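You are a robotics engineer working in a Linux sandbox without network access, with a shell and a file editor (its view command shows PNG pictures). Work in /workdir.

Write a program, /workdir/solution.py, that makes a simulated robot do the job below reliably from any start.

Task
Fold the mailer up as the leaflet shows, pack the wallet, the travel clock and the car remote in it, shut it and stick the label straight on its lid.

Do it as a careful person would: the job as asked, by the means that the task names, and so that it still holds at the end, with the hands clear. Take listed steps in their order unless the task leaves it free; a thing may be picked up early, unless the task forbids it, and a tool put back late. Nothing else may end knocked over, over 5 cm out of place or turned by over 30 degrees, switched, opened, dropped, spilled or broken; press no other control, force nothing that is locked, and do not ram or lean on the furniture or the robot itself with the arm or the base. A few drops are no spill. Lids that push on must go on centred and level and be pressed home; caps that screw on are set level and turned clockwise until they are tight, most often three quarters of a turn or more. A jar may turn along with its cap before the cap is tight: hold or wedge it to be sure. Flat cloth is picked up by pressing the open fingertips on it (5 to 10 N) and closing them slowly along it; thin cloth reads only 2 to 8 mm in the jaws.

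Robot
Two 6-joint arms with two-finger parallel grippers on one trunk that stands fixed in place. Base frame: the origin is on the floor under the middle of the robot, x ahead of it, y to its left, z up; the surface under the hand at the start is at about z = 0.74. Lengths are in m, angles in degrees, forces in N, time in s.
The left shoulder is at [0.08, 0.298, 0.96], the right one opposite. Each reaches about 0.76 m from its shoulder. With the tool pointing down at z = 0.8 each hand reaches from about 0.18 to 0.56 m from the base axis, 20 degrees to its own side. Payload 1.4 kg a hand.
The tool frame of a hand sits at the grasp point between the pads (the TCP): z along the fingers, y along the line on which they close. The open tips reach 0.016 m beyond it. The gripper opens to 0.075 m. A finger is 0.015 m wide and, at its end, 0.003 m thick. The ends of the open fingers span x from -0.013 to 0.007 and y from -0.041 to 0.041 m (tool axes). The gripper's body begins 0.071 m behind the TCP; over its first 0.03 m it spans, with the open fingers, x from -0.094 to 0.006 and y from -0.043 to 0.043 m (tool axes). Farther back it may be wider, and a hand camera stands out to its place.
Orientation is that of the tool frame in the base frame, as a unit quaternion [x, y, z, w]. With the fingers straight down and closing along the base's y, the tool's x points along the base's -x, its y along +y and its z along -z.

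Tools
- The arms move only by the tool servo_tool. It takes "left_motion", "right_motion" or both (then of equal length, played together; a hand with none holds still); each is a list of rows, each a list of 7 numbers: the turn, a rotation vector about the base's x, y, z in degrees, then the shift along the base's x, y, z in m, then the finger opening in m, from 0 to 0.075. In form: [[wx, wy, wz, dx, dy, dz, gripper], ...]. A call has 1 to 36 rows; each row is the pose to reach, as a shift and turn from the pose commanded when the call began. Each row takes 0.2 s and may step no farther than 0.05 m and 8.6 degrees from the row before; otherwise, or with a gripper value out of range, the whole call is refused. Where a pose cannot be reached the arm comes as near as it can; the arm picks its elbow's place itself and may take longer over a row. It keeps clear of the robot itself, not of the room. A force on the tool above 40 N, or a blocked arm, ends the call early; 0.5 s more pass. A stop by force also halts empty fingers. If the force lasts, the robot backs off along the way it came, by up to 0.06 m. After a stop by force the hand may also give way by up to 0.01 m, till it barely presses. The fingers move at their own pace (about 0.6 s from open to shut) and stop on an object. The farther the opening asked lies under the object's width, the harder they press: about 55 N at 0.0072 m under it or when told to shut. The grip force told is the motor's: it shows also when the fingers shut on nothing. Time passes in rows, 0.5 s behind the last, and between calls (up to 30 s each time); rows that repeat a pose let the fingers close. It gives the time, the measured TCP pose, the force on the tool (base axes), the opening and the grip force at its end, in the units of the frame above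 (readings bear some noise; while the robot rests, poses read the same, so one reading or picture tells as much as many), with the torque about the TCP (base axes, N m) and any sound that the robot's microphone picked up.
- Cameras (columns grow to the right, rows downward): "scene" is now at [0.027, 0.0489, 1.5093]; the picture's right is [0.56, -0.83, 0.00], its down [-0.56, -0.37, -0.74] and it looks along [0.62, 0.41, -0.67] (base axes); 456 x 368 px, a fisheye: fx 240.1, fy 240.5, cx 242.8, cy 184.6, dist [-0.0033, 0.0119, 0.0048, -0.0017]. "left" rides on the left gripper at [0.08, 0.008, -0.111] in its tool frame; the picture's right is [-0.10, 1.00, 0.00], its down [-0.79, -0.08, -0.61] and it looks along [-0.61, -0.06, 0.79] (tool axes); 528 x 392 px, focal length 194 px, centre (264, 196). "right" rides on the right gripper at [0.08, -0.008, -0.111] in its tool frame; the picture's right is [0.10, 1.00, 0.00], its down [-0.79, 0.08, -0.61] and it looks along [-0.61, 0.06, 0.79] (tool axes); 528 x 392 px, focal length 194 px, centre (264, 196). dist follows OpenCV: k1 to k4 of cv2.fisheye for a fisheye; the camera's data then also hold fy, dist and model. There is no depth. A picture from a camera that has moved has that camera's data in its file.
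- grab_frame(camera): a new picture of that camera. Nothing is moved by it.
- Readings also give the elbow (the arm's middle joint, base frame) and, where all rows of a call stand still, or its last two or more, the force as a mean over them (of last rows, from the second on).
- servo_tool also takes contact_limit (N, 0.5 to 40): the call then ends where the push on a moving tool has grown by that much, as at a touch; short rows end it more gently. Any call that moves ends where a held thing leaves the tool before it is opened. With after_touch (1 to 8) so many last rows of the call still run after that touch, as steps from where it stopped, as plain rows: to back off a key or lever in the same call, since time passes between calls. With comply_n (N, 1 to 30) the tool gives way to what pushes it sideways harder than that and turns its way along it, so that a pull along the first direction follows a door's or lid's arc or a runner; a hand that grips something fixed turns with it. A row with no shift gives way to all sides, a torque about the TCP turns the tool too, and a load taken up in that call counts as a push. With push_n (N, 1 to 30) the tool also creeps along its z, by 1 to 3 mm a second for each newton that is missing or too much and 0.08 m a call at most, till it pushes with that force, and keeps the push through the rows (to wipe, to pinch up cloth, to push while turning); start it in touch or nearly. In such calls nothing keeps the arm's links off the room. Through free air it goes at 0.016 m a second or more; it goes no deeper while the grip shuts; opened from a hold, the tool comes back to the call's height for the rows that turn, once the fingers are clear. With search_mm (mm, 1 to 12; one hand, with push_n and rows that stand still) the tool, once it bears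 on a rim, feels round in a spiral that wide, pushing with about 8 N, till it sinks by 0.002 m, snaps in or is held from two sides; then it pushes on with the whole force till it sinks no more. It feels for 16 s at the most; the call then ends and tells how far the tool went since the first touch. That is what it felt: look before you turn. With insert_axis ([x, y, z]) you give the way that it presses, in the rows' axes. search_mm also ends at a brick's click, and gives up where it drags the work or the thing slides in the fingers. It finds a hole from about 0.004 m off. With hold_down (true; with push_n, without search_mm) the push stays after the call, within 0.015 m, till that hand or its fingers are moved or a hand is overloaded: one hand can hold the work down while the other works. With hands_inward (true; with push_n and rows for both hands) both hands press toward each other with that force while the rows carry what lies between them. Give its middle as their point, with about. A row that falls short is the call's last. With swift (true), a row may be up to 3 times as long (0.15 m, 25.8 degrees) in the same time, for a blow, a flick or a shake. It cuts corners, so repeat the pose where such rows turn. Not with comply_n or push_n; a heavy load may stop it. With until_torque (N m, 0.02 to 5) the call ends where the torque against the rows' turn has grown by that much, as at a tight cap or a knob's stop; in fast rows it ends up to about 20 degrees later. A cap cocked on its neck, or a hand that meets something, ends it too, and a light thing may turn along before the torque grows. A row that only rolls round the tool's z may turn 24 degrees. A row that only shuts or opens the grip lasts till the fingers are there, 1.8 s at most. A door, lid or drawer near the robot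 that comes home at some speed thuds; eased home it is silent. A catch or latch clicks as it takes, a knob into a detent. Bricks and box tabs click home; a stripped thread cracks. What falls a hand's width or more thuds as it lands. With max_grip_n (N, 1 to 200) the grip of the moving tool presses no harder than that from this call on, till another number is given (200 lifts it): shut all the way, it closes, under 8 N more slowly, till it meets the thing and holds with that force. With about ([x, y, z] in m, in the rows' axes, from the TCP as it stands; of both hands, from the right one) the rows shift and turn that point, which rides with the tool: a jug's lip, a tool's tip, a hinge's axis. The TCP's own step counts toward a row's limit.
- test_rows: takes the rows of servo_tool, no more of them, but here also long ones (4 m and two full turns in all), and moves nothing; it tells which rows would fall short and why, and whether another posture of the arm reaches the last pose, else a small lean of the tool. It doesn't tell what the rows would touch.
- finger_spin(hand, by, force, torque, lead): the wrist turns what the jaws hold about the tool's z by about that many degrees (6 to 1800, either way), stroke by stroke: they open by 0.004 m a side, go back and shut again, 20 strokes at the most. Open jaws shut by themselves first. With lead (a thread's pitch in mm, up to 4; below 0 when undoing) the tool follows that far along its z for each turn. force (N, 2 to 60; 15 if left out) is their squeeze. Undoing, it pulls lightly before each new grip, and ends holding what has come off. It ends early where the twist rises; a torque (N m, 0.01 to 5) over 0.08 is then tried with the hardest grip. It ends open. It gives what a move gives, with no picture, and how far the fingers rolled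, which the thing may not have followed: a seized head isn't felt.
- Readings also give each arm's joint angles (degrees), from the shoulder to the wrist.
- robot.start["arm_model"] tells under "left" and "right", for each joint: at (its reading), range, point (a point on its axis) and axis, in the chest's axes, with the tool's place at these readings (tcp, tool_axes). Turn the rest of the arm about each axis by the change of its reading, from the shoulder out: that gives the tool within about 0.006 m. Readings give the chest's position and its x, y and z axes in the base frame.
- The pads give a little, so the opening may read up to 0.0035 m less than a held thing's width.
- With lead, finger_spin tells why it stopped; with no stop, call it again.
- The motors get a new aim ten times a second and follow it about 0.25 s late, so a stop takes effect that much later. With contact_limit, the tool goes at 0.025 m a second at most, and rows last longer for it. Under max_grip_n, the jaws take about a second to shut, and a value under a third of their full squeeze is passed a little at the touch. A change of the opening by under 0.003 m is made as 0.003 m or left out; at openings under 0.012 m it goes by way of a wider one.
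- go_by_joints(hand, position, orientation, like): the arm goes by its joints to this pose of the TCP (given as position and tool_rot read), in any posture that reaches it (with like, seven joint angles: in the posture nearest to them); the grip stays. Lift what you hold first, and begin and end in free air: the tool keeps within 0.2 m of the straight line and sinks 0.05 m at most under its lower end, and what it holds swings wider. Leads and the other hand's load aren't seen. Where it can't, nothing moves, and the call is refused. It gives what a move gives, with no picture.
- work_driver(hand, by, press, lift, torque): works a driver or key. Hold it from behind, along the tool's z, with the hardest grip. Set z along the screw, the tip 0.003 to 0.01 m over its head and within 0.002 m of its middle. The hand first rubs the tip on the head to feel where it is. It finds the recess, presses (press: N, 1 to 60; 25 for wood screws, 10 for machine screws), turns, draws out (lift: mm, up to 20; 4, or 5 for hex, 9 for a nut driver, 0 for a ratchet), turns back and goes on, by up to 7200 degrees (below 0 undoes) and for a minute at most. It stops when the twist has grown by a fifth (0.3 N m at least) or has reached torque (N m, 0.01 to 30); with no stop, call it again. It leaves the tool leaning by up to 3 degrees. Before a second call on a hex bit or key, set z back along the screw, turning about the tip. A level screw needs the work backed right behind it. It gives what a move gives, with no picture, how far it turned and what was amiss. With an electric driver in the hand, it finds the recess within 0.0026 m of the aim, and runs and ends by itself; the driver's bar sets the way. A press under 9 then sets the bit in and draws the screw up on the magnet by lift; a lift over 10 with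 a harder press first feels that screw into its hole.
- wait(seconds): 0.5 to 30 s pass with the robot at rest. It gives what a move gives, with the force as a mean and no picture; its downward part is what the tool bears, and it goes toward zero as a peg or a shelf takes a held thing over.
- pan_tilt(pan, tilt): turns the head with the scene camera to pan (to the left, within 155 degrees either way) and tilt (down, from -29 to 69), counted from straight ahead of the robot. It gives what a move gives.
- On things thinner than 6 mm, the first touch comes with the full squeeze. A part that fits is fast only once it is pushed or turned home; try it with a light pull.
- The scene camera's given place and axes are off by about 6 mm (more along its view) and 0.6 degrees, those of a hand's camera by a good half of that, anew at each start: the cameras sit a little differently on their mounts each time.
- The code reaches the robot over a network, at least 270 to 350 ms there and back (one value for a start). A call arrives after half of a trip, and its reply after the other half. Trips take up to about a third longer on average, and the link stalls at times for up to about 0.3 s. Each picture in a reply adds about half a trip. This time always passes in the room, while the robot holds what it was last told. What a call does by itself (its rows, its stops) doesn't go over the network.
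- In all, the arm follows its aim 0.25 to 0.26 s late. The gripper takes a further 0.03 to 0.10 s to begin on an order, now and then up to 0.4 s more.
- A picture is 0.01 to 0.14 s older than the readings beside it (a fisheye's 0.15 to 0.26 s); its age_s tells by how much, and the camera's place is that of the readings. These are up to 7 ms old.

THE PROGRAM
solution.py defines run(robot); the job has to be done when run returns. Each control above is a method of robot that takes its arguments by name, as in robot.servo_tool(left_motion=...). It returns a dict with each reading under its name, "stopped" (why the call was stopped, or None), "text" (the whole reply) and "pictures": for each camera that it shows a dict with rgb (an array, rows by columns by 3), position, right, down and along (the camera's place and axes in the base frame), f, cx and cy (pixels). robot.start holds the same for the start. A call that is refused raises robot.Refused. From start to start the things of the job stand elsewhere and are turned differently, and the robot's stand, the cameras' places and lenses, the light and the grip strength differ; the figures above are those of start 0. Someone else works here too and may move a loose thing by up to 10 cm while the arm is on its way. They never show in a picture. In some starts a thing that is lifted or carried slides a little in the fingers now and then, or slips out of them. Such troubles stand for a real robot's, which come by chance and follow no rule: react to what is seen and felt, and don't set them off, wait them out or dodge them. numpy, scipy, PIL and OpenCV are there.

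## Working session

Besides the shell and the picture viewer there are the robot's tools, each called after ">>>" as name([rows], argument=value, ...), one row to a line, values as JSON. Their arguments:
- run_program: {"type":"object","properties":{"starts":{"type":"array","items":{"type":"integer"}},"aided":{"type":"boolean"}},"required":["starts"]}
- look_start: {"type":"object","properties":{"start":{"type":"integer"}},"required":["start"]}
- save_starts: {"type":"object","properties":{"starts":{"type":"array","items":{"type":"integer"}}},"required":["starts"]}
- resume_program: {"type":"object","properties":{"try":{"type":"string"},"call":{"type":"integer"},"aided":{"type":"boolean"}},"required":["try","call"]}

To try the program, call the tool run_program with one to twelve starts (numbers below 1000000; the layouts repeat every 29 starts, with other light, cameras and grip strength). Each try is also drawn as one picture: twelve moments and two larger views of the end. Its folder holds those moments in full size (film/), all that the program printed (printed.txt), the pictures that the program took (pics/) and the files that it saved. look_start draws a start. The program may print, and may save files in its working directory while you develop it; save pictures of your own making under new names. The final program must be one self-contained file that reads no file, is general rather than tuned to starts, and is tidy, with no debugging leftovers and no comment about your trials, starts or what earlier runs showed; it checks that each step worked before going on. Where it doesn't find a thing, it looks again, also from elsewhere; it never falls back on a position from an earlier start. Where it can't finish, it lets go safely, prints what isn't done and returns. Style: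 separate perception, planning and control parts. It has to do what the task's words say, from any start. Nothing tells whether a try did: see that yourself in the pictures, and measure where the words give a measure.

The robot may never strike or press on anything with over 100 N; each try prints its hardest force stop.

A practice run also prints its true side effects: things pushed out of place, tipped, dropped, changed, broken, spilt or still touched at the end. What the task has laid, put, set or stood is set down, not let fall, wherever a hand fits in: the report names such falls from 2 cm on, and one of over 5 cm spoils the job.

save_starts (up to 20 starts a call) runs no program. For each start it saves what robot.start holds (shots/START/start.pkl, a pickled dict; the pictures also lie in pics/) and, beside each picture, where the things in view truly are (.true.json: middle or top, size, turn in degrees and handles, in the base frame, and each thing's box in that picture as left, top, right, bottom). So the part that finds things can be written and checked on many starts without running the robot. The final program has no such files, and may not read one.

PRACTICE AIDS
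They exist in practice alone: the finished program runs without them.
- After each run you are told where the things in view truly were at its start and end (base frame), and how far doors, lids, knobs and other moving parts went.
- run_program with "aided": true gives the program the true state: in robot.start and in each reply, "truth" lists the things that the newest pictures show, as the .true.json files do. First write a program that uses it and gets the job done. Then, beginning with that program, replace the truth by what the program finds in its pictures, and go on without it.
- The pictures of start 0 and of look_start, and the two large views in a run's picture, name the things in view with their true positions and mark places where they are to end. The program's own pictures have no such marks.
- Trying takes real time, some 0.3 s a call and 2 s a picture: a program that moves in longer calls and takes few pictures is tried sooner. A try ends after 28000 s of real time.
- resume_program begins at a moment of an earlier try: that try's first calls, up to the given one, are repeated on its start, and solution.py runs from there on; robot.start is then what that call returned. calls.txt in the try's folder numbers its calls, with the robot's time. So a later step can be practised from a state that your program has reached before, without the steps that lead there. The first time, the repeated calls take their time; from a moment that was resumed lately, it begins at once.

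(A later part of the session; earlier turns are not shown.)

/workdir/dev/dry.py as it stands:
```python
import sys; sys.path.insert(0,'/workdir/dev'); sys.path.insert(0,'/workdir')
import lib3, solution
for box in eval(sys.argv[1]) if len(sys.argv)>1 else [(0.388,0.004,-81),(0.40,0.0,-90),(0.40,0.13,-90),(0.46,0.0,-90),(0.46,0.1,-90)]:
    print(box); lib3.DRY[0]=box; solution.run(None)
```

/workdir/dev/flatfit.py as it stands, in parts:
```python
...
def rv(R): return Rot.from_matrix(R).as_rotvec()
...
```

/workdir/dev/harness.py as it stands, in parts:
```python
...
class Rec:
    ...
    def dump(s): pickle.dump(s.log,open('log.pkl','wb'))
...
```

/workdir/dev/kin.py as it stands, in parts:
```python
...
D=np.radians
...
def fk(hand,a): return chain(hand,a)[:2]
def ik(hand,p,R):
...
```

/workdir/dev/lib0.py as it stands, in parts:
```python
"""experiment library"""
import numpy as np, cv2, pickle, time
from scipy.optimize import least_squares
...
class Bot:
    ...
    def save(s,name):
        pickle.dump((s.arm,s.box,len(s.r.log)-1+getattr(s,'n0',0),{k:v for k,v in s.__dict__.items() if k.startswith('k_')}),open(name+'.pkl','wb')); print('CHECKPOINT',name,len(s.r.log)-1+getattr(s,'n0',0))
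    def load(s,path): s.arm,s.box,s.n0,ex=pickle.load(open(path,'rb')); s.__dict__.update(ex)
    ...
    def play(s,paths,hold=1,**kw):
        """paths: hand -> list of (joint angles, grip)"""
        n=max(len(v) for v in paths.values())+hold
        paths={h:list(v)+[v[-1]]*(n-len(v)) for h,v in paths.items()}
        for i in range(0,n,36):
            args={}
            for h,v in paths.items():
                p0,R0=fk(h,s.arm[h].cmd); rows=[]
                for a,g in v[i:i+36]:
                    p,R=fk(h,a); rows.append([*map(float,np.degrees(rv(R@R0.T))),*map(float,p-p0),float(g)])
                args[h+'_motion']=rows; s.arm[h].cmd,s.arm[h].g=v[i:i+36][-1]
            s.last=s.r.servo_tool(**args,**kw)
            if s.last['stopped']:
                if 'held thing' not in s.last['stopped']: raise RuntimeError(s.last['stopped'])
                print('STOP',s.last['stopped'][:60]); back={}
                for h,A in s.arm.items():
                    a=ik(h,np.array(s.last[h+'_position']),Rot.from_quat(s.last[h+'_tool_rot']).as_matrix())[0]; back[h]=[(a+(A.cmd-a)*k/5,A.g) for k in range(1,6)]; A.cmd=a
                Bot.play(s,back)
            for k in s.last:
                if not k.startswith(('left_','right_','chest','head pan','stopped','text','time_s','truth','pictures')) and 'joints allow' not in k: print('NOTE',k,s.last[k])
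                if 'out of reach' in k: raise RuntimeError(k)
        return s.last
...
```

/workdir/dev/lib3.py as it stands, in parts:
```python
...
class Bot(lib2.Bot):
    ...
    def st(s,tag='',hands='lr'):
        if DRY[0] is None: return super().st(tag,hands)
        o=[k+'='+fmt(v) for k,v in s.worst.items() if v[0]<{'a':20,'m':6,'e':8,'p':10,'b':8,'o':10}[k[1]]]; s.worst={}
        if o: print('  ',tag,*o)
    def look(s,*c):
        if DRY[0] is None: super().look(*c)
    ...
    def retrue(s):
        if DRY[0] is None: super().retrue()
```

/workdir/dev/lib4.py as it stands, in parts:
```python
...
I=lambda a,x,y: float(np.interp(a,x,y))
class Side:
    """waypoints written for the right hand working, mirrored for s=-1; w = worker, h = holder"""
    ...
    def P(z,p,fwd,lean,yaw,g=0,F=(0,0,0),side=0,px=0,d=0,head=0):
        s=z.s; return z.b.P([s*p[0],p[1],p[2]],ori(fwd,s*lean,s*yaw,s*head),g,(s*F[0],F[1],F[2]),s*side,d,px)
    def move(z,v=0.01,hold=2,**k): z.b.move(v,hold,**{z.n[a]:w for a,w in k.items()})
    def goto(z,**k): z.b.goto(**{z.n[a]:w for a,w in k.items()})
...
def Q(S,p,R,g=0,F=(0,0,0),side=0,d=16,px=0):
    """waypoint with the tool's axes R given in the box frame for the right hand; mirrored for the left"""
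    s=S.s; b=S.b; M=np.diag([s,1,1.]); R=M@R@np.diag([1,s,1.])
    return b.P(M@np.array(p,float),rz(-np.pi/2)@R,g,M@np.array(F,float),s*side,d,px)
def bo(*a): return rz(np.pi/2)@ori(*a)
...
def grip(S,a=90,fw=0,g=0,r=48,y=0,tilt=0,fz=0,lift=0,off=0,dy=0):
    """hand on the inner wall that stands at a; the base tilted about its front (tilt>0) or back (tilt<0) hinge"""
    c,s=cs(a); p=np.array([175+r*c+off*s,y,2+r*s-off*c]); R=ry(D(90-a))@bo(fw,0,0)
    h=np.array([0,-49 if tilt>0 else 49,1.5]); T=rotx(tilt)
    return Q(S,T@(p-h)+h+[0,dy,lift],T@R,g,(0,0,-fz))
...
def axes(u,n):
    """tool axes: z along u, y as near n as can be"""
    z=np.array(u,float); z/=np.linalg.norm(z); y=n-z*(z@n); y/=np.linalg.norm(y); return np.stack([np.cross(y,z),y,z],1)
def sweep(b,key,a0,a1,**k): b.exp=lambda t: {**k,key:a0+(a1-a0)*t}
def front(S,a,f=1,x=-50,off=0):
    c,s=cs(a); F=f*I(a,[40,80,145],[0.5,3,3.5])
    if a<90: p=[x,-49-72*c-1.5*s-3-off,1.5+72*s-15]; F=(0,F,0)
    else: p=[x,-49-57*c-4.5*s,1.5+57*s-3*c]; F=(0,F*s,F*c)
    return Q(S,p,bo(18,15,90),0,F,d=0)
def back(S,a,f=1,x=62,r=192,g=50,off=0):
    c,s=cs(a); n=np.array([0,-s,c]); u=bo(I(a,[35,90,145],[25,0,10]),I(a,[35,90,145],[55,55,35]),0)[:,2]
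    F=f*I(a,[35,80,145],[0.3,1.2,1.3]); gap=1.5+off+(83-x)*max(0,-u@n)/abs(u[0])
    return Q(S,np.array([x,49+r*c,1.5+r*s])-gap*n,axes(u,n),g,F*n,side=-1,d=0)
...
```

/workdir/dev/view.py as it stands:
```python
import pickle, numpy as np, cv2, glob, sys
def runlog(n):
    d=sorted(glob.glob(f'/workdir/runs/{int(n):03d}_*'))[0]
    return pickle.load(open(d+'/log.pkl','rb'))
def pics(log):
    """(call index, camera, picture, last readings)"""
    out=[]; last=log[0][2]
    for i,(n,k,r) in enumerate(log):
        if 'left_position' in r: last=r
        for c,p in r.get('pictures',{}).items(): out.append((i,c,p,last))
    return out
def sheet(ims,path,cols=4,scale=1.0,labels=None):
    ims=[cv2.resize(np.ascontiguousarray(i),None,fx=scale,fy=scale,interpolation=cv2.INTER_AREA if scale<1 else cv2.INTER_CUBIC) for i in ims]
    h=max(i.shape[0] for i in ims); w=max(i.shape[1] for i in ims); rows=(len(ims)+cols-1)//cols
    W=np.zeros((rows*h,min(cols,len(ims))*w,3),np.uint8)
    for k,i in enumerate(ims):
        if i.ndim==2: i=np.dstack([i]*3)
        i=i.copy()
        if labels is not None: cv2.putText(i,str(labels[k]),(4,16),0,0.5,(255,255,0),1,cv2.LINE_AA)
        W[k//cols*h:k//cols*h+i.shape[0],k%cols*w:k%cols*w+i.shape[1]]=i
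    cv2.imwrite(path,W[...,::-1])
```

View /workdir/start0/pics/000_scene.png

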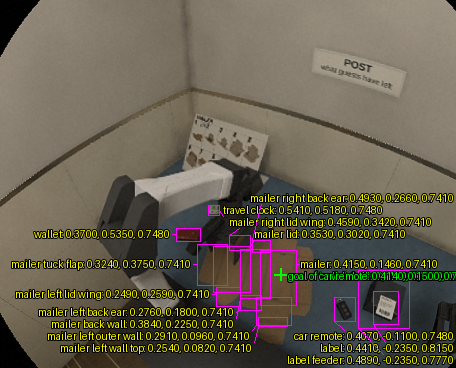

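```bash
cd /workdir; ls runs | tail -14; for r in 056 057 058; do echo "=== $r"; cat runs/${r}_start11/solution.py; cat runs/${r}_start11/printed.txt; done; for r in 059 060 061 062; do echo "=== $r"; cat runs/${r}_start11/printed.txt | cut -c1-150 | tail -14; done
```

```text
050_start11
051_start11
052_start11
053_start11
054_start11
055_start11
056_start11
057_start11
058_start11
059_start11
060_start0
061_start11
062_start11
063_start11
=== 056
import sys; sys.path.insert(0,'/workdir/dev')
from lib4 import *
def run(robot):
    b=Bot(robot); b.load('/workdir/runs/052_start11/raised.pkl'); R,L=Side(b,1),Side(b,-1)
    def extra(): 
        if not DRY[0]: print('   ',b.last['right_width'],{k:v for k,v in b.last.items() if v and not k.startswith(('left','right','chest','head','text','truth','pict','time'))})
    try:
        st=dict(fw=81,bw=79,liw=72,rfe=90,rbe=90); b.exp=st; b.skip=('liw','rbe','rfe')
        K=lambda x,z,g=75,F=(0,0,0): fork(R,x,z,g,F,34,I(z,[25,100],[20,0]))
        b.move(0.02,r=[K(200,150),K(200,80)])
        b.move(0.006,r=[K(x,z,F=F) for x,z,F in [(134,97,(-1,0,0)),(95,100,(-1,0,-0.5)),(66,88,(-1,0,-1.2)),(54,72,(-.5,0,-2))]]); b.st('over','r')
        def arc(d,r=48):
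            c,s=cs(d); x=93-r*c-2*s; return K(x,76-r*s,min(75,101-x+I(d,[0,40,80,90],[28,1,0,0])),(0,0,-2*c))
        b.move(0.004,r=[arc(d) for d in range(15,66,5)],hold=3); b.move(r=[K(88,29,14)],hold=5); b.st('14','r'); extra(); b.save('loose')
        for z,f in((18,2),(12,4),(12,10),(12,18),(12,26)):
            b.move(0.003,r=[K(88,z,14,(0,0,-f))],hold=3); b.st('z%d f%d'%(z,f),'r'); extra()
        b.move(r=[K(95,12,0,(0,0,-26))],hold=6); b.st('shut','r'); extra()
        b.look('r'); b.move(r=[K(95,12,0)]); b.move(r=[K(80,14,30)],hold=4); b.move(r=[K(80,110,30)]); b.st('rest','r'); b.look('r','l'); b.save('rolled')
    finally: b.r.dump()
over r [53  3 67] [ 3 -1  2] bw=78 fw=81 liw=71 rbe=88 rfe=91 riw=104 row=86 rwt=10 [0 1 2] 0 0
STOP stopped in row 4 (right hand): the held thing left the tool;
14 r [86 18 33] [-1 -2  2] bw=78 fw=81 liw=71 rbe=90 rfe=90 riw=121 row=90 rwt=51 [0 1 2] 0 0
    0.0141 {}
CHECKPOINT loose 144
z18 f2 r [85 20 19] [-1  0  4] bw=78 fw=81 liw=71 rbe=90 rfe=90 riw=121 row=90 rwt=53 [0 1 2] 0 0
    0.0141 {}
z12 f4 r [85 18 14] [ 1 -2  8] bw=78 fw=81 liw=71 rbe=90 rfe=90 riw=120 row=90 rwt=55 [0 1 2] 0 0
    0.0139 {}
z12 f10 r [85 17 12] [-1 -1 13] bw=78 fw=81 liw=71 rbe=89 rfe=89 riw=112 row=90 rwt=64 [0 1 2] 0 0
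    0.0138 {}
z12 f18 r [86 13  8] [-1  0 22] bw=78 fw=81 liw=71 low=-2 lwt=2 rbe=89 rfe=89 riw=106 row=90 rwt=70 [0 1 2] 0 1
    0.0138 {}
z12 f26 r [88  8  2] [-1  1 28] bw=78 fw=81 liw=71 low=-4 lwt=3 rbe=89 rfe=89 riw=106 row=90 rwt=70 [0 1 3] 0 1
    0.0138 {}
shut r [96  8  2] [-1  1 29] bw=78 fw=81 liw=71 low=-2 rbe=89 rfe=89 riw=111 row=90 rwt=70 [0 1 2] 0 0
    0.0083 {}
rest r [ 82   0 110] [ 0  1 -2] bw=78 fw=81 liw=71 rbe=83 rfe=89 riw=73 rwt=40 [0 1 2] 0 0
CHECKPOINT rolled 156
=== 057
import sys; sys.path.insert(0,'/workdir/dev')
from lib4 import *
def run(robot):
    b=Bot(robot); b.load('/workdir/runs/056_start11/loose.pkl'); R,L=Side(b,1),Side(b,-1)
    def extra(): 
        if not DRY[0]: print('   ',b.last['right_width'],{k:v for k,v in b.last.items() if v and not k.startswith(('left','right','chest','head','text','truth','pict','time'))})
    try:
        st=dict(fw=81,bw=79,liw=72,rfe=90,rbe=90); b.exp=st; b.skip=('liw','rbe','rfe')
        K=lambda x,z,g,f=0,fw=44: Q(R,[x,-26,z],bo(fw,0,0),g,(0,0,-f),d=76,px=8)
        b.move(0.004,r=[K(95,88,14)]); b.move(r=[K(95,88,11)],hold=3); b.st('tilt','r'); extra()
        for z,f in((76,3),(75,12),(75,20),(75,28),(75,35)):
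            b.move(0.003,r=[K(95,z,11,f)],hold=3); b.st('z%d f%d'%(z,f),'r'); extra()
        b.look('r')
        b.move(r=[K(95,75,0,35)],hold=6); b.st('shut','r'); extra()
        b.move(r=[K(95,75,14,35)],hold=6); b.st('open','r'); extra()
        b.move(r=[K(95,75,0,35)],hold=6); b.st('shut','r'); extra()
        b.move(r=[K(95,75,0)]); b.move(r=[K(95,80,30)],hold=4); b.move(r=[K(95,160,30)]); b.st('rest','r'); b.look('r','l'); b.save('rolled')
    finally: b.r.dump()
STOP stopped in row 3 (right hand): the held thing left the tool;
STOP stopped in row 6 (right hand): the held thing left the tool;
tilt r [ 95 -33  83] [-2 -1 -1] bw=78 fw=81 liw=70 rbe=90 rfe=90 riw=120 row=90 rwt=57 [0 2 2] 0 0
    0.0109 {}
z76 f3 r [ 95 -31  74] [ 0 -1  3] bw=78 fw=81 liw=71 rbe=90 rfe=90 riw=120 row=90 rwt=58 [0 2 2] 0 0
    0.0109 {}
z75 f12 r [ 95 -32  71] [ 0 -3 13] bw=78 fw=81 liw=71 rbe=90 rfe=90 riw=113 row=90 rwt=65 [0 2 2] 0 0
    0.0106 {}
z75 f20 r [ 95 -33  69] [ 0 -1 21] bw=78 fw=81 liw=71 rbe=89 rfe=90 riw=110 row=90 rwt=69 [0 2 2] 0 0
    0.0106 {}
z75 f28 r [ 97 -37  63] [-1 -2 27] bw=78 fw=81 liw=71 rbe=89 rfe=89 riw=109 row=90 rwt=70 [0 2 2] 0 0
    0.0106 {}
z75 f35 r [ 97 -38  61] [-1 -2 35] bw=78 fw=81 liw=71 rbe=89 rfe=89 riw=108 row=90 rwt=70 [0 3 2] 1 0
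    0.0106 {}
shut r [ 98 -38  61] [-1 -2 34] bw=78 fw=81 liw=71 rbe=90 rfe=90 riw=112 row=90 rwt=68 [0 3 2] 1 0
    0.0083 {}
open r [ 97 -38  61] [-1 -2 33] bw=79 fw=81 liw=71 low=-5 lwt=3 rbe=89 rfe=89 riw=102 row=90 rwt=78 [0 3 4] 1 1
    0.0142 {}
shut r [ 98 -38  60] [ 0 -4 34] bw=79 fw=81 liw=71 rbe=90 rfe=89 riw=102 row=90 rwt=78 [0 3 2] 1 0
    0.0085 {}
rest r [ 95 -26 160] [ 0  0 -2] bw=80 fw=81 liw=71 rbe=89 riw=107 row=90 rwt=73 [0 3 2] 1 0
CHECKPOINT rolled 162
=== 058
import sys; sys.path.insert(0,'/workdir/dev')
from lib4 import *
def run(robot):
    b=Bot(robot); b.load('/workdir/runs/057_start11/rolled.pkl'); R,L=Side(b,1),Side(b,-1)
    try:
        b.retrue(); st=dict(fw=81,bw=80,liw=72,rfe=90,rbe=90,row=90,rwt=73,riw=107); b.exp=st; b.skip=('liw','fw','tf')
        b.goto(r=R.P([50,-115,120],18,15,90)); b.move(r=[front(R,75,0,50,off=10)]); b.exp=None; b.move(r=[front(R,a,1.5,50) for a in range(75,101,5)]); b.st('fw','r'); wait(b,3)
        b.move(0.02,r=[front(R,70,0,50),R.P([50,-95,130],18,15,90)]); b.st('rest','r'); b.exp=st
        b.goto(r=R.P([200,60,200],20,40,90,50)); b.goto(r=back(R,75,0,x=120,off=10)); b.move(r=[back(R,75,0,off=10)]); b.exp=None
        b.move(0.015,r=[back(R,a) for a in range(75,101,5)]); b.st('bw','r'); wait(b,3); b.move(0.015,r=[back(R,a,0) for a in range(95,79,-5)]+[back(R,80,0,off=20),back(R,80,0,x=170,off=20)]); b.st('rest','r')
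        b.retrue()
        K=lambda x,z,g,f=0,fw=40: Q(R,[x,-26,z],bo(fw,0,0),g,(0,0,-f),d=76,px=8)
        b.goto(r=K(130,190,30)); b.goto(r=K(95,160,30)); b.move(r=[K(95,85,30)]); b.save('pre')
        for z,f in((76,3),(75,12),(75,20),(75,28),(75,35)):
            b.move(0.003,r=[K(95,z,30,f)],hold=3); b.st('z%d f%d'%(z,f),'r')
        wait(b,8); b.st('held','r'); b.look('r')
        b.move(r=[K(95,75,0,35)],hold=6); b.st('shut','r')
        b.move(r=[K(95,75,30,35)],hold=6); b.st('open','r')
        b.move(r=[K(95,80,30)],hold=4); b.move(r=[K(95,160,30)]); b.st('rest','r'); b.look('r','l'); b.save('rolled')
    finally:
        b.r.dump()
        for i,(n,k,r) in enumerate(b.r.log):
            for l in r.get('text','').split('\n'):
                if any(w in l for w in('click','sound','heard','microphone')): print(i,l)
fw r [ 54 -38  63] [ 1 -5  2] bw=80 fw=91 liw=71 rbe=90 rfe=90 riw=108 row=90 rwt=72 [1 9 2] 2 0
rest r [ 50 -95 132] [ 0  1 -2] bw=80 fw=91 liw=71 rfe=90 riw=108 row=90 rwt=71 [1 8 2] 1 0
bw r [ 63  21 191] [0 4 0] bw=92 fw=81 l=10 liw=70 riw=108 rwt=71 [3 0 2] -1 1
rest r [170  88 188] [0 1 0] bw=87 fw=81 liw=70 rbe=90 row=90 rwt=71 [3 1 2] -1 0
CHECKPOINT pre 176
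z76 f3 r [ 98 -31  72] [ 1 -1  4] bw=82 fw=81 liw=70 rbe=89 rfe=90 riw=107 row=90 rwt=72 [0 0 2] 0 0
NOTE heard click
z75 f12 r [ 97 -32  69] [ 0  0 12] bw=88 fw=88 liw=70 rbe=90 rfe=90 riw=98 row=90 rwt=81 [0 0 2] 0 0 click
z75 f20 r [ 97 -33  67] [ 1 -1 20] bw=88 fw=88 liw=70 rbe=90 rfe=90 riw=91 row=90 rwt=90 [0 0 2] 0 0
z75 f28 r [ 98 -36  63] [ 0 -1 26] bw=88 fw=88 liw=70 rbe=90 rfe=90 riw=91 row=90 rwt=90 [0 0 2] 0 0
z75 f35 r [ 99 -38  60] [ 0 -1 33] bw=88 fw=88 liw=70 rbe=90 rfe=90 riw=91 row=90 rwt=90 [-1  0  2] 0 0
held r [ 99 -38  60] [ 0 -1 33] bw=88 fw=88 liw=70 rbe=90 rfe=90 riw=91 row=90 rwt=90 [-1  0  2] 0 0
shut r [ 98 -38  60] [ 0  0 32] bw=88 fw=88 liw=70 rbe=89 rfe=89 riw=89 row=90 [0 0 2] 0 0
open r [ 93 -38  60] [-2  0 31] bw=88 fw=88 liw=71 low=-11 lwt=7 rbe=89 rfe=89 riw=88 row=90 [0 0 6] 0 3
rest r [ 94 -27 161] [ 0  0 -1] bw=88 fw=88 liw=70 rbe=89 rfe=89 riw=88 row=90 [1 0 2] 0 0
CHECKPOINT rolled 189
16 heard: click
=== 059
                                        ~~~~~~^^^^^^^^^^^^^^^^^^^^^^^^^^^^^^^^^^^^^^^^^^^^^^^^^^^^^^^^^^^^^
  File "/workdir/dev/lib2.py", line 25, in move
    s.play({{'l':'left','r':'right'}[h]:s.lpath({'l':'left','r':'right'}[h],w,v) for h,w in k.items()},hold)
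    ~~~~~~^^^^^^^^^^^^^^^^^^^^^^^^^^^^^^^^^^^^^^^^^^^^^^^^^^^^^^^^^^^^^^^^^^^^^^^^^^^^^^^^^^^^^^^^^^^^^^^^^^
  File "/workdir/dev/lib3.py", line 23, in play
    if DRY[0] is None: return super().play(paths,hold,**kw)
                              ~~~~~~~~~~~~^^^^^^^^^^^^^^^^^
  File "/workdir/dev/lib1.py", line 15, in play
    return super().play(out,hold,**kw)
           ~~~~~~~~~~~~^^^^^^^^^^^^^^^
  File "/workdir/dev/lib0.py", line 60, in play
    if 'held thing' not in s.last['stopped']: raise RuntimeError(s.last['stopped'])
                                              ^^^^^^^^^^^^^^^^^^^^^^^^^^^^^^^^^^^^^
RuntimeError: stopped in row 4 (left hand): the arm was blocked; the commanded pose is now the measured one
=== 060
=== 061
                                   ~~~~~~~~^^^^^^^^^^^^^^^^^^^^^^^^^^^^^^^^^^^^^^^^^^
  File "/workdir/dev/lib2.py", line 25, in move
    s.play({{'l':'left','r':'right'}[h]:s.lpath({'l':'left','r':'right'}[h],w,v) for h,w in k.items()},hold)
    ~~~~~~^^^^^^^^^^^^^^^^^^^^^^^^^^^^^^^^^^^^^^^^^^^^^^^^^^^^^^^^^^^^^^^^^^^^^^^^^^^^^^^^^^^^^^^^^^^^^^^^^^
  File "/workdir/dev/lib3.py", line 23, in play
    if DRY[0] is None: return super().play(paths,hold,**kw)
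                              ~~~~~~~~~~~~^^^^^^^^^^^^^^^^^
  File "/workdir/dev/lib1.py", line 15, in play
    return super().play(out,hold,**kw)
           ~~~~~~~~~~~~^^^^^^^^^^^^^^^
  File "/workdir/dev/lib0.py", line 60, in play
    if 'held thing' not in s.last['stopped']: raise RuntimeError(s.last['stopped'])
                                              ^^^^^^^^^^^^^^^^^^^^^^^^^^^^^^^^^^^^^
RuntimeError: stopped in row 7 (left hand): the arm was blocked; the commanded pose is now the measured one
=== 062
caught l [-122    7   75] [-4 -1 -2] bw=89 fw=89 lbe=92 lfe=89 liw=33 low=28 lwt=3 rbe=90 rfe=90 riw=119 row=90 rwt=61 [3 6 4] -1 1
up l [-51   6  73] [-3 -2  2] bw=89 fw=89 lbe=92 lfe=89 liw=32 low=80 rbe=90 rfe=90 riw=119 row=90 rwt=61 [3 6 3] -1 1
165 l [-67   8  59] [ -2 -10  25] bw=89 fw=89 lbe=92 lfe=91 liw=37 low=90 lwt=-5 rbe=90 rfe=90 riw=120 row=90 rwt=60 [4 6 1] -1 0
16 l [-83 -41 113] [ -2 -14  28] bw=89 fw=89 lbe=92 lfe=91 liw=34 low=90 lwt=-2 rbe=90 rfe=90 riw=119 row=90 rwt=60 [4 6 1] -1 0
shut l [-108  -37   85] [-5 -7 12] bw=89 fw=89 lbe=86 lfe=87 liw=83 low=54 lwt=6 rbe=90 rfe=90 riw=119 row=90 rwt=60 [5 9 1] -2 0
z76 f3 l [-109  -37   82] [-5 -9 16] bw=89 fw=89 lbe=85 lfe=87 liw=86 low=52 lwt=6 rbe=90 rfe=90 riw=119 row=90 rwt=60 [5 9 1] -2 0
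z75 f14 l [-111  -38   72] [-5 -9 22] bw=89 fw=88 lbe=85 lfe=87 liw=95 low=47 lwt=8 rbe=90 rfe=90 riw=119 row=90 rwt=60 [5 9 1] -2 0
z75 f22 l [-114  -40   61] [-5 -3 22] bw=89 fw=88 lbe=84 lfe=86 liw=106 low=40 lwt=8 rbe=90 rfe=90 riw=119 row=90 rwt=60 [5 9 1] -2 0
z75 f30 l [-116  -43   56] [-7 -3 30] bw=89 fw=88 lbe=84 lfe=86 liw=106 low=40 lwt=8 rbe=90 rfe=90 riw=119 row=90 rwt=60 [5 9 1] -2 0
open l [-115  -43   56] [-6 -3 30] bw=89 fw=88 lbe=84 lfe=86 liw=106 low=40 lwt=8 rbe=90 rfe=90 riw=119 row=90 rwt=60 [5 9 1] -2 0
STOP stopped in row 16 (left hand): the held thing left the tool;
STOP stopped in row 4 (left hand): the held thing left the tool; 
rest l [-102  -42  140] [-2  0 -8] bw=88 fw=88 lfe=90 liw=9 low=90 lwt=-4 rbe=90 rfe=90 riw=118 row=90 rwt=61 [4 7 6] 1 3
CHECKPOINT tray 236cat: runs/060_start11/printed.txt: No such file or directory
```

```bash
cd /workdir; cat dev/show.py; python3 - <<'E'
import json
for c in ['scene']:
    T=json.load(open(f'/workdir/shots/11/pics/000_{c}.true.json'))
    print({k:v for k,v in T.items() if k!='things'})
    for t in T['things']: print(t)
E
```

```text
import sys,glob; sys.path.insert(0,'/workdir/dev')
from view import *
n=sys.argv[1]
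if n=='last': n=sorted(glob.glob('/workdir/runs/*'))[-1].split('/')[-1].split('_')[0]
P=pics(runlog(n)); P=[p for p in P if p[0]>0]
sel=eval('P['+sys.argv[2]+']') if len(sys.argv)>2 and ':' in sys.argv[2] else ([p for p in P if p[0] in eval('['+sys.argv[2]+']')] if len(sys.argv)>2 else P)
print(len(P),[(p[0],p[1][0]) for p in sel])
cols=int(sys.argv[3]) if len(sys.argv)>3 else 4; sc=float(sys.argv[4]) if len(sys.argv)>4 else 0.75
def prep(c,im):
    if c=='scene': return cv2.resize(im[20:236,83:373],(528,392),interpolation=cv2.INTER_CUBIC)
    return im[::-1,::-1]
sheet([prep(p[1],p[2]['rgb']) for p in sel],'/workdir/v/a.png',cols,sc,[f'{p[0]}{p[1][0]}' for p in sel])
{'time_s': 0.0}
{'name': 'mailer', 'centre': [0.388, 0.004, 0.741], 'size': [0.196, 0.098, 0.003], 'yaw': -81.0, 'tilt': 0, 'foot_top_z': [0.74, 0.743], 'box': [201, 192, 262, 229]}
{'name': 'wallet', 'centre': [0.401, 0.49, 0.748], 'size': [0.092, 0.056, 0.016], 'yaw': 153.0, 'tilt': 0, 'foot_top_z': [0.74, 0.756], 'box': [92, 199, 116, 226]}
{'name': 'mailer inside', 'top': [0.392, 0.005, 0.743], 'size': [0.152, 0.071], 'yaw': -81.0}
{'name': 'travel clock', 'centre': [0.325, 0.33, 0.748], 'size': [0.072, 0.05, 0.016], 'yaw': 50.0, 'tilt': 0, 'foot_top_z': [0.74, 0.756], 'box': [126, 219, 151, 242]}
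{'name': 'car remote', 'centre': [0.535, -0.195, 0.748], 'size': [0.078, 0.034, 0.016], 'yaw': 34.0, 'tilt': 0, 'foot_top_z': [0.74, 0.756], 'box': [273, 163, 291, 180]}
{'name': 'label', 'centre': [0.376, -0.354, 0.815], 'size': [0.062, 0.07, 0.0], 'yaw': -106.0, 'tilt': 0, 'foot_top_z': [0.815, 0.816], 'box': [329, 185, 347, 206]}
{'name': 'mailer left inner wall', 'centre': [0.355, 0.213, 0.741], 'handles': [[0.35, 0.24, 0.741]], 'moves': 'turns', 'axis': [0.99, 0.16, 0.0], 'pivot': [0.36, 0.178, 0.741], 'now': -0.0, 'shut_open': [90.0, 0.0], 'box': [160, 208, 182, 236]}
{'name': 'mailer left wall top', 'centre': [0.361, 0.175, 0.741], 'moves': 'turns', 'axis': [0.99, 0.16, 0.0], 'pivot': [0.361, 0.172, 0.741], 'now': -0.0, 'shut_open': [90.0, 0.0], 'box': [179, 207, 184, 232]}
{'name': 'mailer left outer wall', 'centre': [0.367, 0.137, 0.741], 'moves': 'turns', 'axis': [0.99, 0.16, 0.0], 'pivot': [0.372, 0.102, 0.741], 'now': -0.0, 'shut_open': [90.0, 0.0], 'box': [181, 202, 205, 234]}
{'name': 'label feeder', 'centre': [0.422, -0.367, 0.777], 'size': [0.12, 0.118, 0.075], 'yaw': -106.0, 'tilt': 0, 'foot_top_z': [0.74, 0.815], 'box': [315, 167, 353, 210]}
{'name': 'mailer left back ear', 'centre': [0.451, 0.133, 0.741], 'handles': [[0.445, 0.147, 0.741]], 'moves': 'turns', 'axis': [0.99, 0.16, 0.0], 'pivot': [0.457, 0.112, 0.741], 'now': 0.0, 'shut_open': [90.0, 0.0], 'box': [187, 186, 202, 205]}
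{'name': 'mailer left front ear', 'centre': [0.288, 0.107, 0.741], 'handles': [[0.289, 0.122, 0.741]], 'moves': 'turns', 'axis': [0.99, 0.16, 0.0], 'pivot': [0.289, 0.085, 0.741], 'now': -0.0, 'shut_open': [90.0, 0.0], 'box': [193, 229, 209, 250]}
{'name': 'mailer left lid wing', 'centre': [0.534, 0.142, 0.741], 'handles': [[0.538, 0.171, 0.741]], 'moves': 'turns', 'axis': [0.99, 0.16, 0.0], 'pivot': [0.538, 0.116, 0.741], 'now': 0.0, 'shut_open': [90.0, 0.0], 'box': [182, 167, 201, 186]}
{'name': 'mailer back wall', 'centre': [0.471, 0.018, 0.741], 'moves': 'turns', 'axis': [0.16, -0.99, 0.0], 'pivot': [0.436, 0.012, 0.741], 'now': -0.0, 'shut_open': [90.0, 0.0], 'box': [200, 176, 254, 203]}
{'name': 'mailer front wall', 'centre': [0.305, -0.009, 0.741], 'moves': 'turns', 'axis': [-0.16, 0.99, 0.0], 'pivot': [0.339, -0.003, 0.741], 'now': 0.0, 'shut_open': [90.0, 0.0], 'box': [206, 216, 268, 249]}
{'name': 'mailer lid', 'centre': [0.553, 0.031, 0.741], 'moves': 'turns', 'axis': [0.16, -0.99, 0.0], 'pivot': [0.506, 0.023, 0.741], 'now': -0.0, 'shut_open': [90.0, 0.0], 'box': [197, 156, 248, 186]}
```

```bash
cd /workdir; python3 - <<'E'
import pickle
L=pickle.load(open('runs/063_start11/log.pkl','rb'))
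for n,k,r in L:
    if r.get('stopped'): print(r['text'][:900]); print({a:b for a,b in r.items() if a not in('text','truth','pictures')}); break
E
cat runs/063_start11/calls.txt | tail -5; ls runs/063_start11
```

```text
time_s: 404.1
left_position: [0.3618, 0.0759, 0.7876]
left_tool_rot: [0.695, 0.675, -0.173, 0.176]
left_contact_force: [-0.2, 0.2, 0.0]
left_mean force: [-0.75, -0.27, 18.12]
left_ft_torque: [-0.12, -0.05, -0.03]
left_width: 0.0021
left_gripper_force: 56.3
left_joint angles: [31.3, 27.9, 0.0, 117.5, 19.0, 65.8, -57.0]
left_elbow: [0.183, 0.2251, 1.1929]
right_position: [0.411, -0.0545, 0.8028]
right_tool_rot: [-0.01, 0.938, 0.007, 0.345]
right_contact_force: [0.3, 0.5, -0.1]
right_mean force: [0.24, 1.12, 3.33]
right_ft_torque: [-0.03, -0.05, 0.0]
right_width: 0.0202
right_gripper_force: 5.3
right_joint angles: [41.3, 28.1, 0.0, 119.0, -0.3, 114.4, 32.7]
right_elbow: [0.1681, -0.2049, 1.1931]
right joints allow a turn about the tool's z of: [80.0, -160.0]
chest position: [0.0001, -0.0001, 0.96]
chest axes: [[1.0, 0.0, 0.0], [0.0, 1.0, 0.0], [0.0, 0.0, 1.0]]
head pan, tilt: [0.1, 61.9]
st
{'stopped': 'stopped in row 16 (right hand): the held thing left the tool; the commanded pose is now the measured one', 'time_s': 404.1, 'left_position': [0.3618, 0.0759, 0.7876], 'left_tool_rot': [0.695, 0.675, -0.173, 0.176], 'left_contact_force': [-0.2, 0.2, 0.0], 'left_mean force': [-0.75, -0.27, 18.12], 'left_ft_torque': [-0.12, -0.05, -0.03], 'left_width': 0.0021, 'left_gripper_force': 56.3, 'left_joint angles': [31.3, 27.9, 0.0, 117.5, 19.0, 65.8, -57.0], 'left_elbow': [0.183, 0.2251, 1.1929], 'right_position': [0.411, -0.0545, 0.8028], 'right_tool_rot': [-0.01, 0.938, 0.007, 0.345], 'right_contact_force': [0.3, 0.5, -0.1], 'right_mean force': [0.24, 1.12, 3.33],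 'right_ft_torque': [-0.03, -0.05, 0.0], 'right_width': 0.0202, 'right_gripper_force': 5.3, 'right_joint angles': [41.3, 28.1, 0.0, 119.0, -0.3, 114.4, 32.7], 'right_elbow': [0.1681, -0.2049, 1.1931], "right joints allow a turn about the tool's z of": [80.0, -160.0], 'chest position': [0.0001, -0.0001, 0.96], 'chest axes': [[1.0, 0.0, 0.0], [0.0, 1.0, 0.0], [0.0, 0.0, 1.0]], 'head pan, tilt': [0.1, 61.9], 'stopped in row 16 (right hand)': 'the held thing left the tool; the commanded pose is now the measured one'}
151 423.3 s servo_tool
152 425.7 s servo_tool
153 429.8 s servo_tool
154 430.8 s servo_tool
155 433.6 s servo_tool
calls.txt
film
film.png
log.pkl
pics
printed.txt
raisedR.pkl
rolledR.pkl
solution.py
```

```bash
cd /workdir; python3 - <<'E'
import pickle
L=pickle.load(open('runs/063_start11/log.pkl','rb'))
for i,(n,k,r) in enumerate(L[-22:]):
    print(n,[a[0] for a in k],r.get('left_position'),r.get('left_mean force'),(r.get('stopped') or '')[:40])
E
python3 - <<'E'
import re
s=open('/workdir/dev/lib0.py').read()
old=s[s.index("        for i in range(0,n,36):"):s.index("            for k in s.last:")]
new='''        i=0
        while i<n:
            args={}
            for h,v in paths.items():
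                p0,R0=fk(h,s.arm[h].cmd); rows=[]
                for a,g in v[i:i+36]:
                    p,R=fk(h,a); rows.append([*map(float,np.degrees(rv(R@R0.T))),*map(float,p-p0),float(g)])
                args[h+'_motion']=rows; s.arm[h].cmd,s.arm[h].g=v[i:i+36][-1]
            s.last=s.r.servo_tool(**args,**kw)
            if s.last['stopped']:
                if 'held thing' not in s.last['stopped']: raise RuntimeError(s.last['stopped'])
                print('STOP',s.last['stopped'][:60]); back={}; i+=int(re.search(r'row (\\d+)',s.last['stopped'])[1])
                for h,A in s.arm.items():
                    if h in paths: A.cmd,A.g=paths[h][i-1]
                    a=ik(h,np.array(s.last[h+'_position']),Rot.from_quat(s.last[h+'_tool_rot']).as_matrix())[0]; back[h]=[(a+(A.cmd-a)*k/5,A.g) for k in range(1,6)]; A.cmd=a
                Bot.play(s,back)
            else: i+=36
'''
s=s.replace(old,new).replace("import numpy as np, cv2, pickle, time","import numpy as np, cv2, pickle, time, re")
open('/workdir/dev/lib0.py','w').write(s)
E
cat > solution.py <<'E'
import sys; sys.path.insert(0,'/workdir/dev')
from lib4 import *
def run(robot):
    b=Bot(robot); b.load('/workdir/runs/047_start11/bent.pkl'); R,L=Side(b,1),Side(b,-1); b.box=np.array([.35,.03,D(-90)])
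    def both(*ks,v=0.01,hold=2): b.move(v,hold,l=[grip(L,**k) for k in ks],r=[grip(R,**k) for k in ks])
    try:
        b.box[0]=0.435; both(dict(fw=45,lift=3),dict(fw=45),dict(fw=45,a=72,fz=2)); b.st('moved')
        b.move(l=[grip(L,72,45,g=12)],hold=3); b.retrue(); b.move(l=[grip(L,72,g=12)]); b.move(l=[grip(L,72)],hold=4)
        b.move(l=[grip(L,72,fz=12)]); b.move(r=[grip(R,72,45,g=30),grip(R,55,20,g=30),grip(R,55,g=30,r=130)],hold=3); b.st('anchor'); b.save('anch')
        b.exp=dict(fw=40,bw=35,liw=72,riw=50); b.skip=('liw','tf')
        b.goto(r=R.P([170,60,200],20,30,90,50)); b.goto(r=back(R,35,0,x=110,off=20))
        b.move(r=[back(R,35,0,off=20),back(R,35,0)])
        for a0,a1 in((35,100),(100,145)):
            sweep(b,'bw',a0,a1,fw=40,liw=72,riw=50); b.move(0.012,r=[back(R,a) for a in range(a0+5,a1+1,5)]); b.st('bw%d'%a1,'r')
        b.exp=None
        for a,f in((150,1.2),(155,1.4),(160,1.6)): b.move(r=[back(R,a,f)]); b.st('bw%d'%a,'r')
        b.move(0.015,r=[back(R,a,0) for a in range(150,89,-5)]+[back(R,90,0,off=20),back(R,90,0,x=170,off=20)]); b.st('bw rest','r')
        b.exp=dict(fw=40,bw=88,liw=72,riw=50); b.skip=('liw',)
        b.goto(r=R.P([200,0,200],20,30,90,30));b.goto(r=R.P([60,-130,130],20,15,90)); b.goto(r=R.P([-50,-125,70],18,15,90)); b.move(r=[front(R,40,0,off=15),front(R,40,0)]); b.st('at front','r'); b.skip=('liw','fw')
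        for a0,a1 in((40,145),):
            sweep(b,'fw',a0,a1,bw=88,liw=72,riw=50); b.move(0.006,r=[front(R,a) for a in range(a0+5,a1+1,5)]); b.st('fw%d'%a1,'r')
        b.exp=None
        for a,f in((150,1.3),(155,1.6),(160,2)): b.move(r=[front(R,a,f)]); b.st('fw%d'%a,'r')
        b.move(r=[front(R,a,0) for a in range(150,69,-10)]); b.st('fw rest','r'); b.look('l'); b.save('walls')
    finally: b.r.dump()
E
python3 dev/dry.py "[(0.35,0.03,-90)]"
```

```text
servo_tool ['r'] [0.3596, 0.0792, 0.7855] [-1.33, 0.03, 17.23] 
servo_tool ['r'] [0.3596, 0.0792, 0.7855] [-1.32, 0.21, 16.95] 
servo_tool ['r'] [0.3597, 0.0792, 0.7855] [-1.27, 0.58, 16.88] 
servo_tool ['r'] [0.36, 0.0792, 0.7852] [-1.0, -0.52, 16.71] 
servo_tool ['r'] [0.36, 0.0791, 0.7856] [-0.75, 0.27, 16.77] 
servo_tool ['r'] [0.3598, 0.0792, 0.7855] [-0.15, -0.37, 17.24] 
grab_frame ['c'] None None 
servo_tool ['r'] [0.3598, 0.0792, 0.7854] [-0.42, -0.3, 17.46] 
servo_tool ['r'] [0.3618, 0.0759, 0.7876] [-0.75, -0.27, 18.12] stopped in row 16 (right hand): the held
servo_tool ['l', 'r'] [0.3605, 0.0789, 0.7851] None 
servo_tool ['r'] [0.3618, 0.0759, 0.7873] [-0.58, -0.69, 18.14] stopped in row 5 (right hand): the held 
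servo_tool ['l', 'r'] [0.3609, 0.0786, 0.7851] None 
servo_tool ['r', 'm'] [0.3609, 0.0786, 0.7852] None 
servo_tool ['r'] [0.3609, 0.0786, 0.7851] [-1.41, -0.27, 18.81] 
servo_tool ['r'] [0.361, 0.0786, 0.7851] [-1.36, -0.53, 18.89] 
servo_tool ['r'] [0.361, 0.0785, 0.7851] [-1.08, -0.75, 18.06] 
servo_tool ['r'] [0.3611, 0.0785, 0.785] [-1.15, -0.64, 19.06] 
servo_tool ['r'] [0.3611, 0.0785, 0.785] [-1.6, -0.52, 18.97] 
servo_tool ['r'] [0.3611, 0.0785, 0.785] [-1.14, -0.42, 18.73] 
servo_tool ['r'] [0.361, 0.0785, 0.7851] [-1.19, -0.6, 18.5] 
servo_tool ['r', 'm'] [0.361, 0.0785, 0.7851] None 
servo_tool ['r'] [0.361, 0.0785, 0.7851] [-1.34, -0.74, 18.38] 
(0.35, 0.03, -90)Traceback (most recent call last):
  File "/workdir/dev/dry.py", line 4, in <module>
    print(box); lib3.DRY[0]=box; solution.run(None)
                                 ~~~~~~~~~~~~^^^^^^
  File "/workdir/solution.py", line 12, in run
    b.move(r=[back(R,35,0,off=20),back(R,35,0)])
    ~~~~~~^^^^^^^^^^^^^^^^^^^^^^^^^^^^^^^^^^^^^^
  File "/workdir/dev/lib2.py", line 25, in move
    s.play({{'l':'left','r':'right'}[h]:s.lpath({'l':'left','r':'right'}[h],w,v) for h,w in k.items()},hold)
                                        ~~~~~~~^^^^^^^^^^^^^^^^^^^^^^^^^^^^^^^^^
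  File "/workdir/dev/lib2.py", line 20, in lpath
    out+=super().lpath(h,[wp],v,w,g)
         ~~~~~~~~~~~~~^^^^^^^^^^^^^^
  File "/workdir/dev/lib1.py", line 24, in lpath
    if m<0: raise RuntimeError('UNREACHABLE %s %s %s'%(h,p,np.degrees(a).round()))
            ^^^^^^^^^^^^^^^^^^^^^^^^^^^^^^^^^^^^^^^^^^^^^^^^^^^^^^^^^^^^^^^^^^^^^^
RuntimeError: UNREACHABLE right [ 0.645 -0.031  0.846] [ 13.  83.  13.  43. -47.   2.]
```

```bash
cd /workdir; sed -i 's/hold=3); b.retrue(); b.move(l=\[grip(L,72,g=12)\])/hold=3); b.box[0]=0.408; b.retrue(); b.move(l=[grip(L,72,g=12)])/' solution.py; python3 dev/dry.py "[(0.35,0.03,-90)]"
```

```text
(0.35, 0.03, -90)
   bw100 lb=0:f+/liw rb=0:f-/tf
   bw145 lb=0:f+/liw rb=0:f-/tf
   bw150 rp=0:f+
   bw155 rp=0:f+
   bw160 rp=0:f+
   bw rest rp=0:f+
   at front lb=0:f+/liw rb=2:f-/fw
   fw145 lb=0:f+/liw
```

```bash
cd /workdir; cat >> dev/lib4.py <<'E'
def back(S,a,f=1,x=62,r=192,g=50,off=0):
    c,s=cs(a); n=np.array([0,-s,c]); u=bo(I(a,[35,90,145],[25,0,10]),I(a,[35,90,145],[55,55,35]),0)[:,2]
    F=f*I(a,[35,80,145],[0.3,1.2,1.3]); gap=1.5+off+(83-x)*max(0,-u@n)/abs(u[0]); c2,s2=cs(min(a,135))
    return Q(S,np.array([x,49+r*c,1.5+r*s])-gap*n,axes(u,np.array([0,-s2,c2])),g,F*n,side=-1,d=0)
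E
python3 dev/dry.py "[(0.35,0.03,-90)]"
```

```text
(0.35, 0.03, -90)
   bw100 lb=0:f+/liw rb=0:f-/tf
   bw145 lb=0:f+/liw rb=0:f-/tf
   bw150 rp=9:f+
   bw155 rp=0:f+
   bw160 rp=0:f+
   bw rest rp=0:f+
   at front lb=0:f+/liw rb=2:f-/fw
   fw145 lb=0:f+/liw
```

```bash
cd /workdir; cat >> dev/lib4.py <<'E'
def back(S,a,f=1,x=62,r=192,g=50,off=0):
    c,s=cs(a); n=np.array([0,-s,c]); u=bo(I(a,[35,90,130,155],[25,0,5,-8]),I(a,[35,90,145],[55,55,35]),0)[:,2]
    F=f*I(a,[35,80,145],[0.3,1.2,1.3]); gap=1.5+off+(83-x)*max(0,-u@n)/abs(u[0]); c2,s2=cs(min(a,135))
    return Q(S,np.array([x,49+r*c,1.5+r*s])-gap*n,axes(u,np.array([0,-s2,c2])),g,F*n,side=-1,d=0)
E
python3 dev/dry.py "[(0.35,0.03,-90)]"
```

```text
(0.35, 0.03, -90)
   bw100 lb=0:f+/liw rb=0:f-/tf
   bw145 lb=0:f+/liw rb=0:f-/tf
   bw160 rp=0:f+
   at front lb=0:f+/liw rb=2:f-/fw
   fw145 lb=0:f+/liw
```

```bash
cd /workdir; sed -i 's/((150,1.2),(155,1.4),(160,1.6))/((150,1.2),(153,1.4),(155,1.6))/' solution.py; python3 dev/dry.py "[(0.35,0.03,-90)]"
```

```text
(0.35, 0.03, -90)
   bw100 lb=0:f+/liw rb=0:f-/tf
   bw145 lb=0:f+/liw rb=0:f-/tf
   at front lb=0:f+/liw rb=2:f-/fw
   fw145 lb=0:f+/liw
```

>>> resume_program(try="047_start11", call=75, aided=true)

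```text
start 11: the program ran to its end; ended at 265 s after 26 calls; force stops 0; side effects: post box left inner is still touched; picture: runs/064_start11/film.png
truly, at the start (base frame, m): mailer middle [0.388, 0.004, 0.741], turned -81.0 degrees; wallet middle [0.401, 0.49, 0.748], turned 153.0 degrees; mailer inside top [0.392, 0.005, 0.743], turned -81.0 degrees; travel clock middle [0.325, 0.33, 0.748], turned 50.0 degrees; car remote middle [0.535, -0.195, 0.748], turned 34.0 degrees; label middle [0.376, -0.354, 0.815], turned -106.0 degrees; mailer left inner wall middle [0.355, 0.213, 0.741], turned to -0.0 degrees (shut 90.0, open 0.0); mailer left wall top middle [0.361, 0.175, 0.741], turned to -0.0 degrees (shut 90.0, open 0.0); mailer left outer wall middle [0.367, 0.137, 0.741], turned to -0.0 degrees (shut 90.0, open 0.0); label feeder middle [0.422, -0.367, 0.777], turned -106.0 degrees; mailer left back ear middle [0.451, 0.133, 0.741], turned to 0.0 degrees (shut 90.0, open 0.0); mailer left front ear middle [0.288, 0.107, 0.741], turned to -0.0 degrees (shut 90.0, open 0.0); mailer left lid wing middle [0.534, 0.142, 0.741], turned to 0.0 degrees (shut 90.0, open 0.0); mailer back wall middle [0.471, 0.018, 0.741], turned to -0.0 degrees (shut 90.0, open 0.0); mailer front wall middle [0.305, -0.009, 0.741], turned to 0.0 degrees (shut 90.0, open 0.0); mailer lid middle [0.553, 0.031, 0.741], turned to -0.0 degrees (shut 90.0, open 0.0)
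truly, at the end (base frame, m): mailer middle [0.41, 0.035, 0.742], turned -89.0 degrees; wallet middle [0.401, 0.49, 0.748], turned 153.0 degrees; mailer inside top [0.414, 0.035, 0.743], turned -89.0 degrees; travel clock middle [0.325, 0.33, 0.748], turned 50.0 degrees; car remote middle [0.535, -0.195, 0.748], turned 34.0 degrees; mailer left inner wall middle [0.407, 0.222, 0.774], turned to 71.1 degrees (shut 90.0, open 0.0); mailer left wall top middle [0.407, 0.208, 0.741], turned to 0.1 degrees (shut 90.0, open 0.0); mailer front wall middle [0.356, 0.034, 0.776], turned to 82.5 degrees (shut 90.0, open 0.0); mailer left outer wall middle [0.407, 0.169, 0.741], turned to -0.0 degrees (shut 90.0, open 0.0); mailer left front ear middle [0.353, 0.151, 0.775], turned to -3.4 degrees (shut 90.0, open 0.0); mailer left back ear middle [0.463, 0.153, 0.775], turned to -1.3 degrees (shut 90.0, open 0.0); mailer left lid wing middle [0.472, 0.149, 0.858], turned to 0.0 degrees (shut 90.0, open 0.0); mailer back wall middle [0.465, 0.036, 0.777], turned to 79.3 degrees (shut 90.0, open 0.0); mailer lid middle [0.473, 0.036, 0.859], turned to 8.6 degrees (shut 90.0, open 0.0); mailer right front ear middle [0.357, -0.082, 0.775], turned to -3.4 degrees (shut 90.0, open 0.0); mailer tuck flap middle [0.475, 0.036, 0.938], turned to 1.5 degrees (shut 90.0, open 0.0)
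truly, parts that move: mailer left inner wall turns from 90 (shut) to 0 (open) degrees: -0 at the start, -0 to 73.2 on the way, 71.1 at the end; mailer left wall top turns from 90 (shut) to 0 (open) degrees: -0 at the start, -0 to 8.9 on the way, 0.1 at the end; mailer left outer wall turns from 90 (shut) to 0 (open) degrees: -0 at the start, -0.1 to 6.1 on the way, -0 at the end; mailer left back ear turns from 90 (shut) to 0 (open) degrees: 0 at the start, -8 to 0 on the way, -1.3 at the end; mailer left front ear turns from 90 (shut) to 0 (open) degrees: -0 at the start, -15.2 to 0.3 on the way, -3.4 at the end; mailer left lid wing turns from 90 (shut) to 0 (open) degrees: 0 at the start, 0 to 0 on the way, 0 at the end; mailer back wall turns from 90 (shut) to 0 (open) degrees: -0 at the start, -0 to 79.6 on the way, 79.3 at the end; mailer front wall turns from 90 (shut) to 0 (open) degrees: 0 at the start, 0 to 144.1 on the way, 82.5 at the end
moved l [-190   -2   44] [1 0 2] r [186  -7  44] [-1  0  3] bw=31 fw=41 liw=59 low=4 lwt=6 riw=69 row=2 rwt=2 [ -5 -27   5] 1 2
anchor l [-192    0   42] [ 0  0 11] r [249   0 109] [-1 -4  1] bw=31 fw=41 liw=71 riw=49 [-1 -2  2] -1 0
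CHECKPOINT anch 81
bw100 r [ 64  17 188] [-1  4  0] bw=95 fw=41 l=7 liw=71 low=2 tf=2 [-1 -2  5] -1 2
bw145 r [  63 -107  112] [1 0 2] bw=137 fw=41 l=12 lbe=-3 liw=71 tf=2 [-1 -2  2] -1 0
bw150 r [  63 -115   97] [0 0 3] bw=139 fw=41 l=18 lbe=-5 liw=71 tf=2 [-1 -2  2] -1 0
bw153 r [  63 -119   89] [0 2 2] bw=139 fw=41 l=21 lbe=-7 liw=71 tf=2 [-1 -2  2] -1 0
bw155 r [  63 -122   84] [0 1 3] bw=140 fw=40 lbe=-8 liw=71 tf=2 [-1 -2  2] -1 0
bw rest r [170  71 193] [-1 -2  0] bw=80 fw=41 liw=71 riw=49 [-1 -2  2] -1 0
at front r [ -50 -109   33] [ 3 -1  1] bw=80 fw=40 l=9 liw=71 [-1 -2  2] -1 0
fw145 r [-47  -7  41] [ 4 -6  6] bw=79 fw=138 l=9 lfe=-3 liw=71 rfe=-3 [0 1 2] 0 0
fw150 r [-47  -6  39] [ 1 -4  7] bw=79 fw=140 l=9 lfe=-6 liw=71 rfe=-6 [0 2 2] 0 0
fw155 r [-47  -5  37] [ 2 -5  9] bw=79 fw=142 l=9 lfe=-10 liw=71 rfe=-10 [0 2 2] 0 0
fw160 r [-47  -3  34] [ 2 -6 12] bw=79 fw=144 l=9 lfe=-15 liw=71 rfe=-15 [0 2 1] 0 0
fw rest r [-50 -78  53] [-2  2  0] bw=79 fw=82 l=9 lfe=-3 liw=71 rfe=-3 [0 2 2] 0 0
CHECKPOINT walls 101
```

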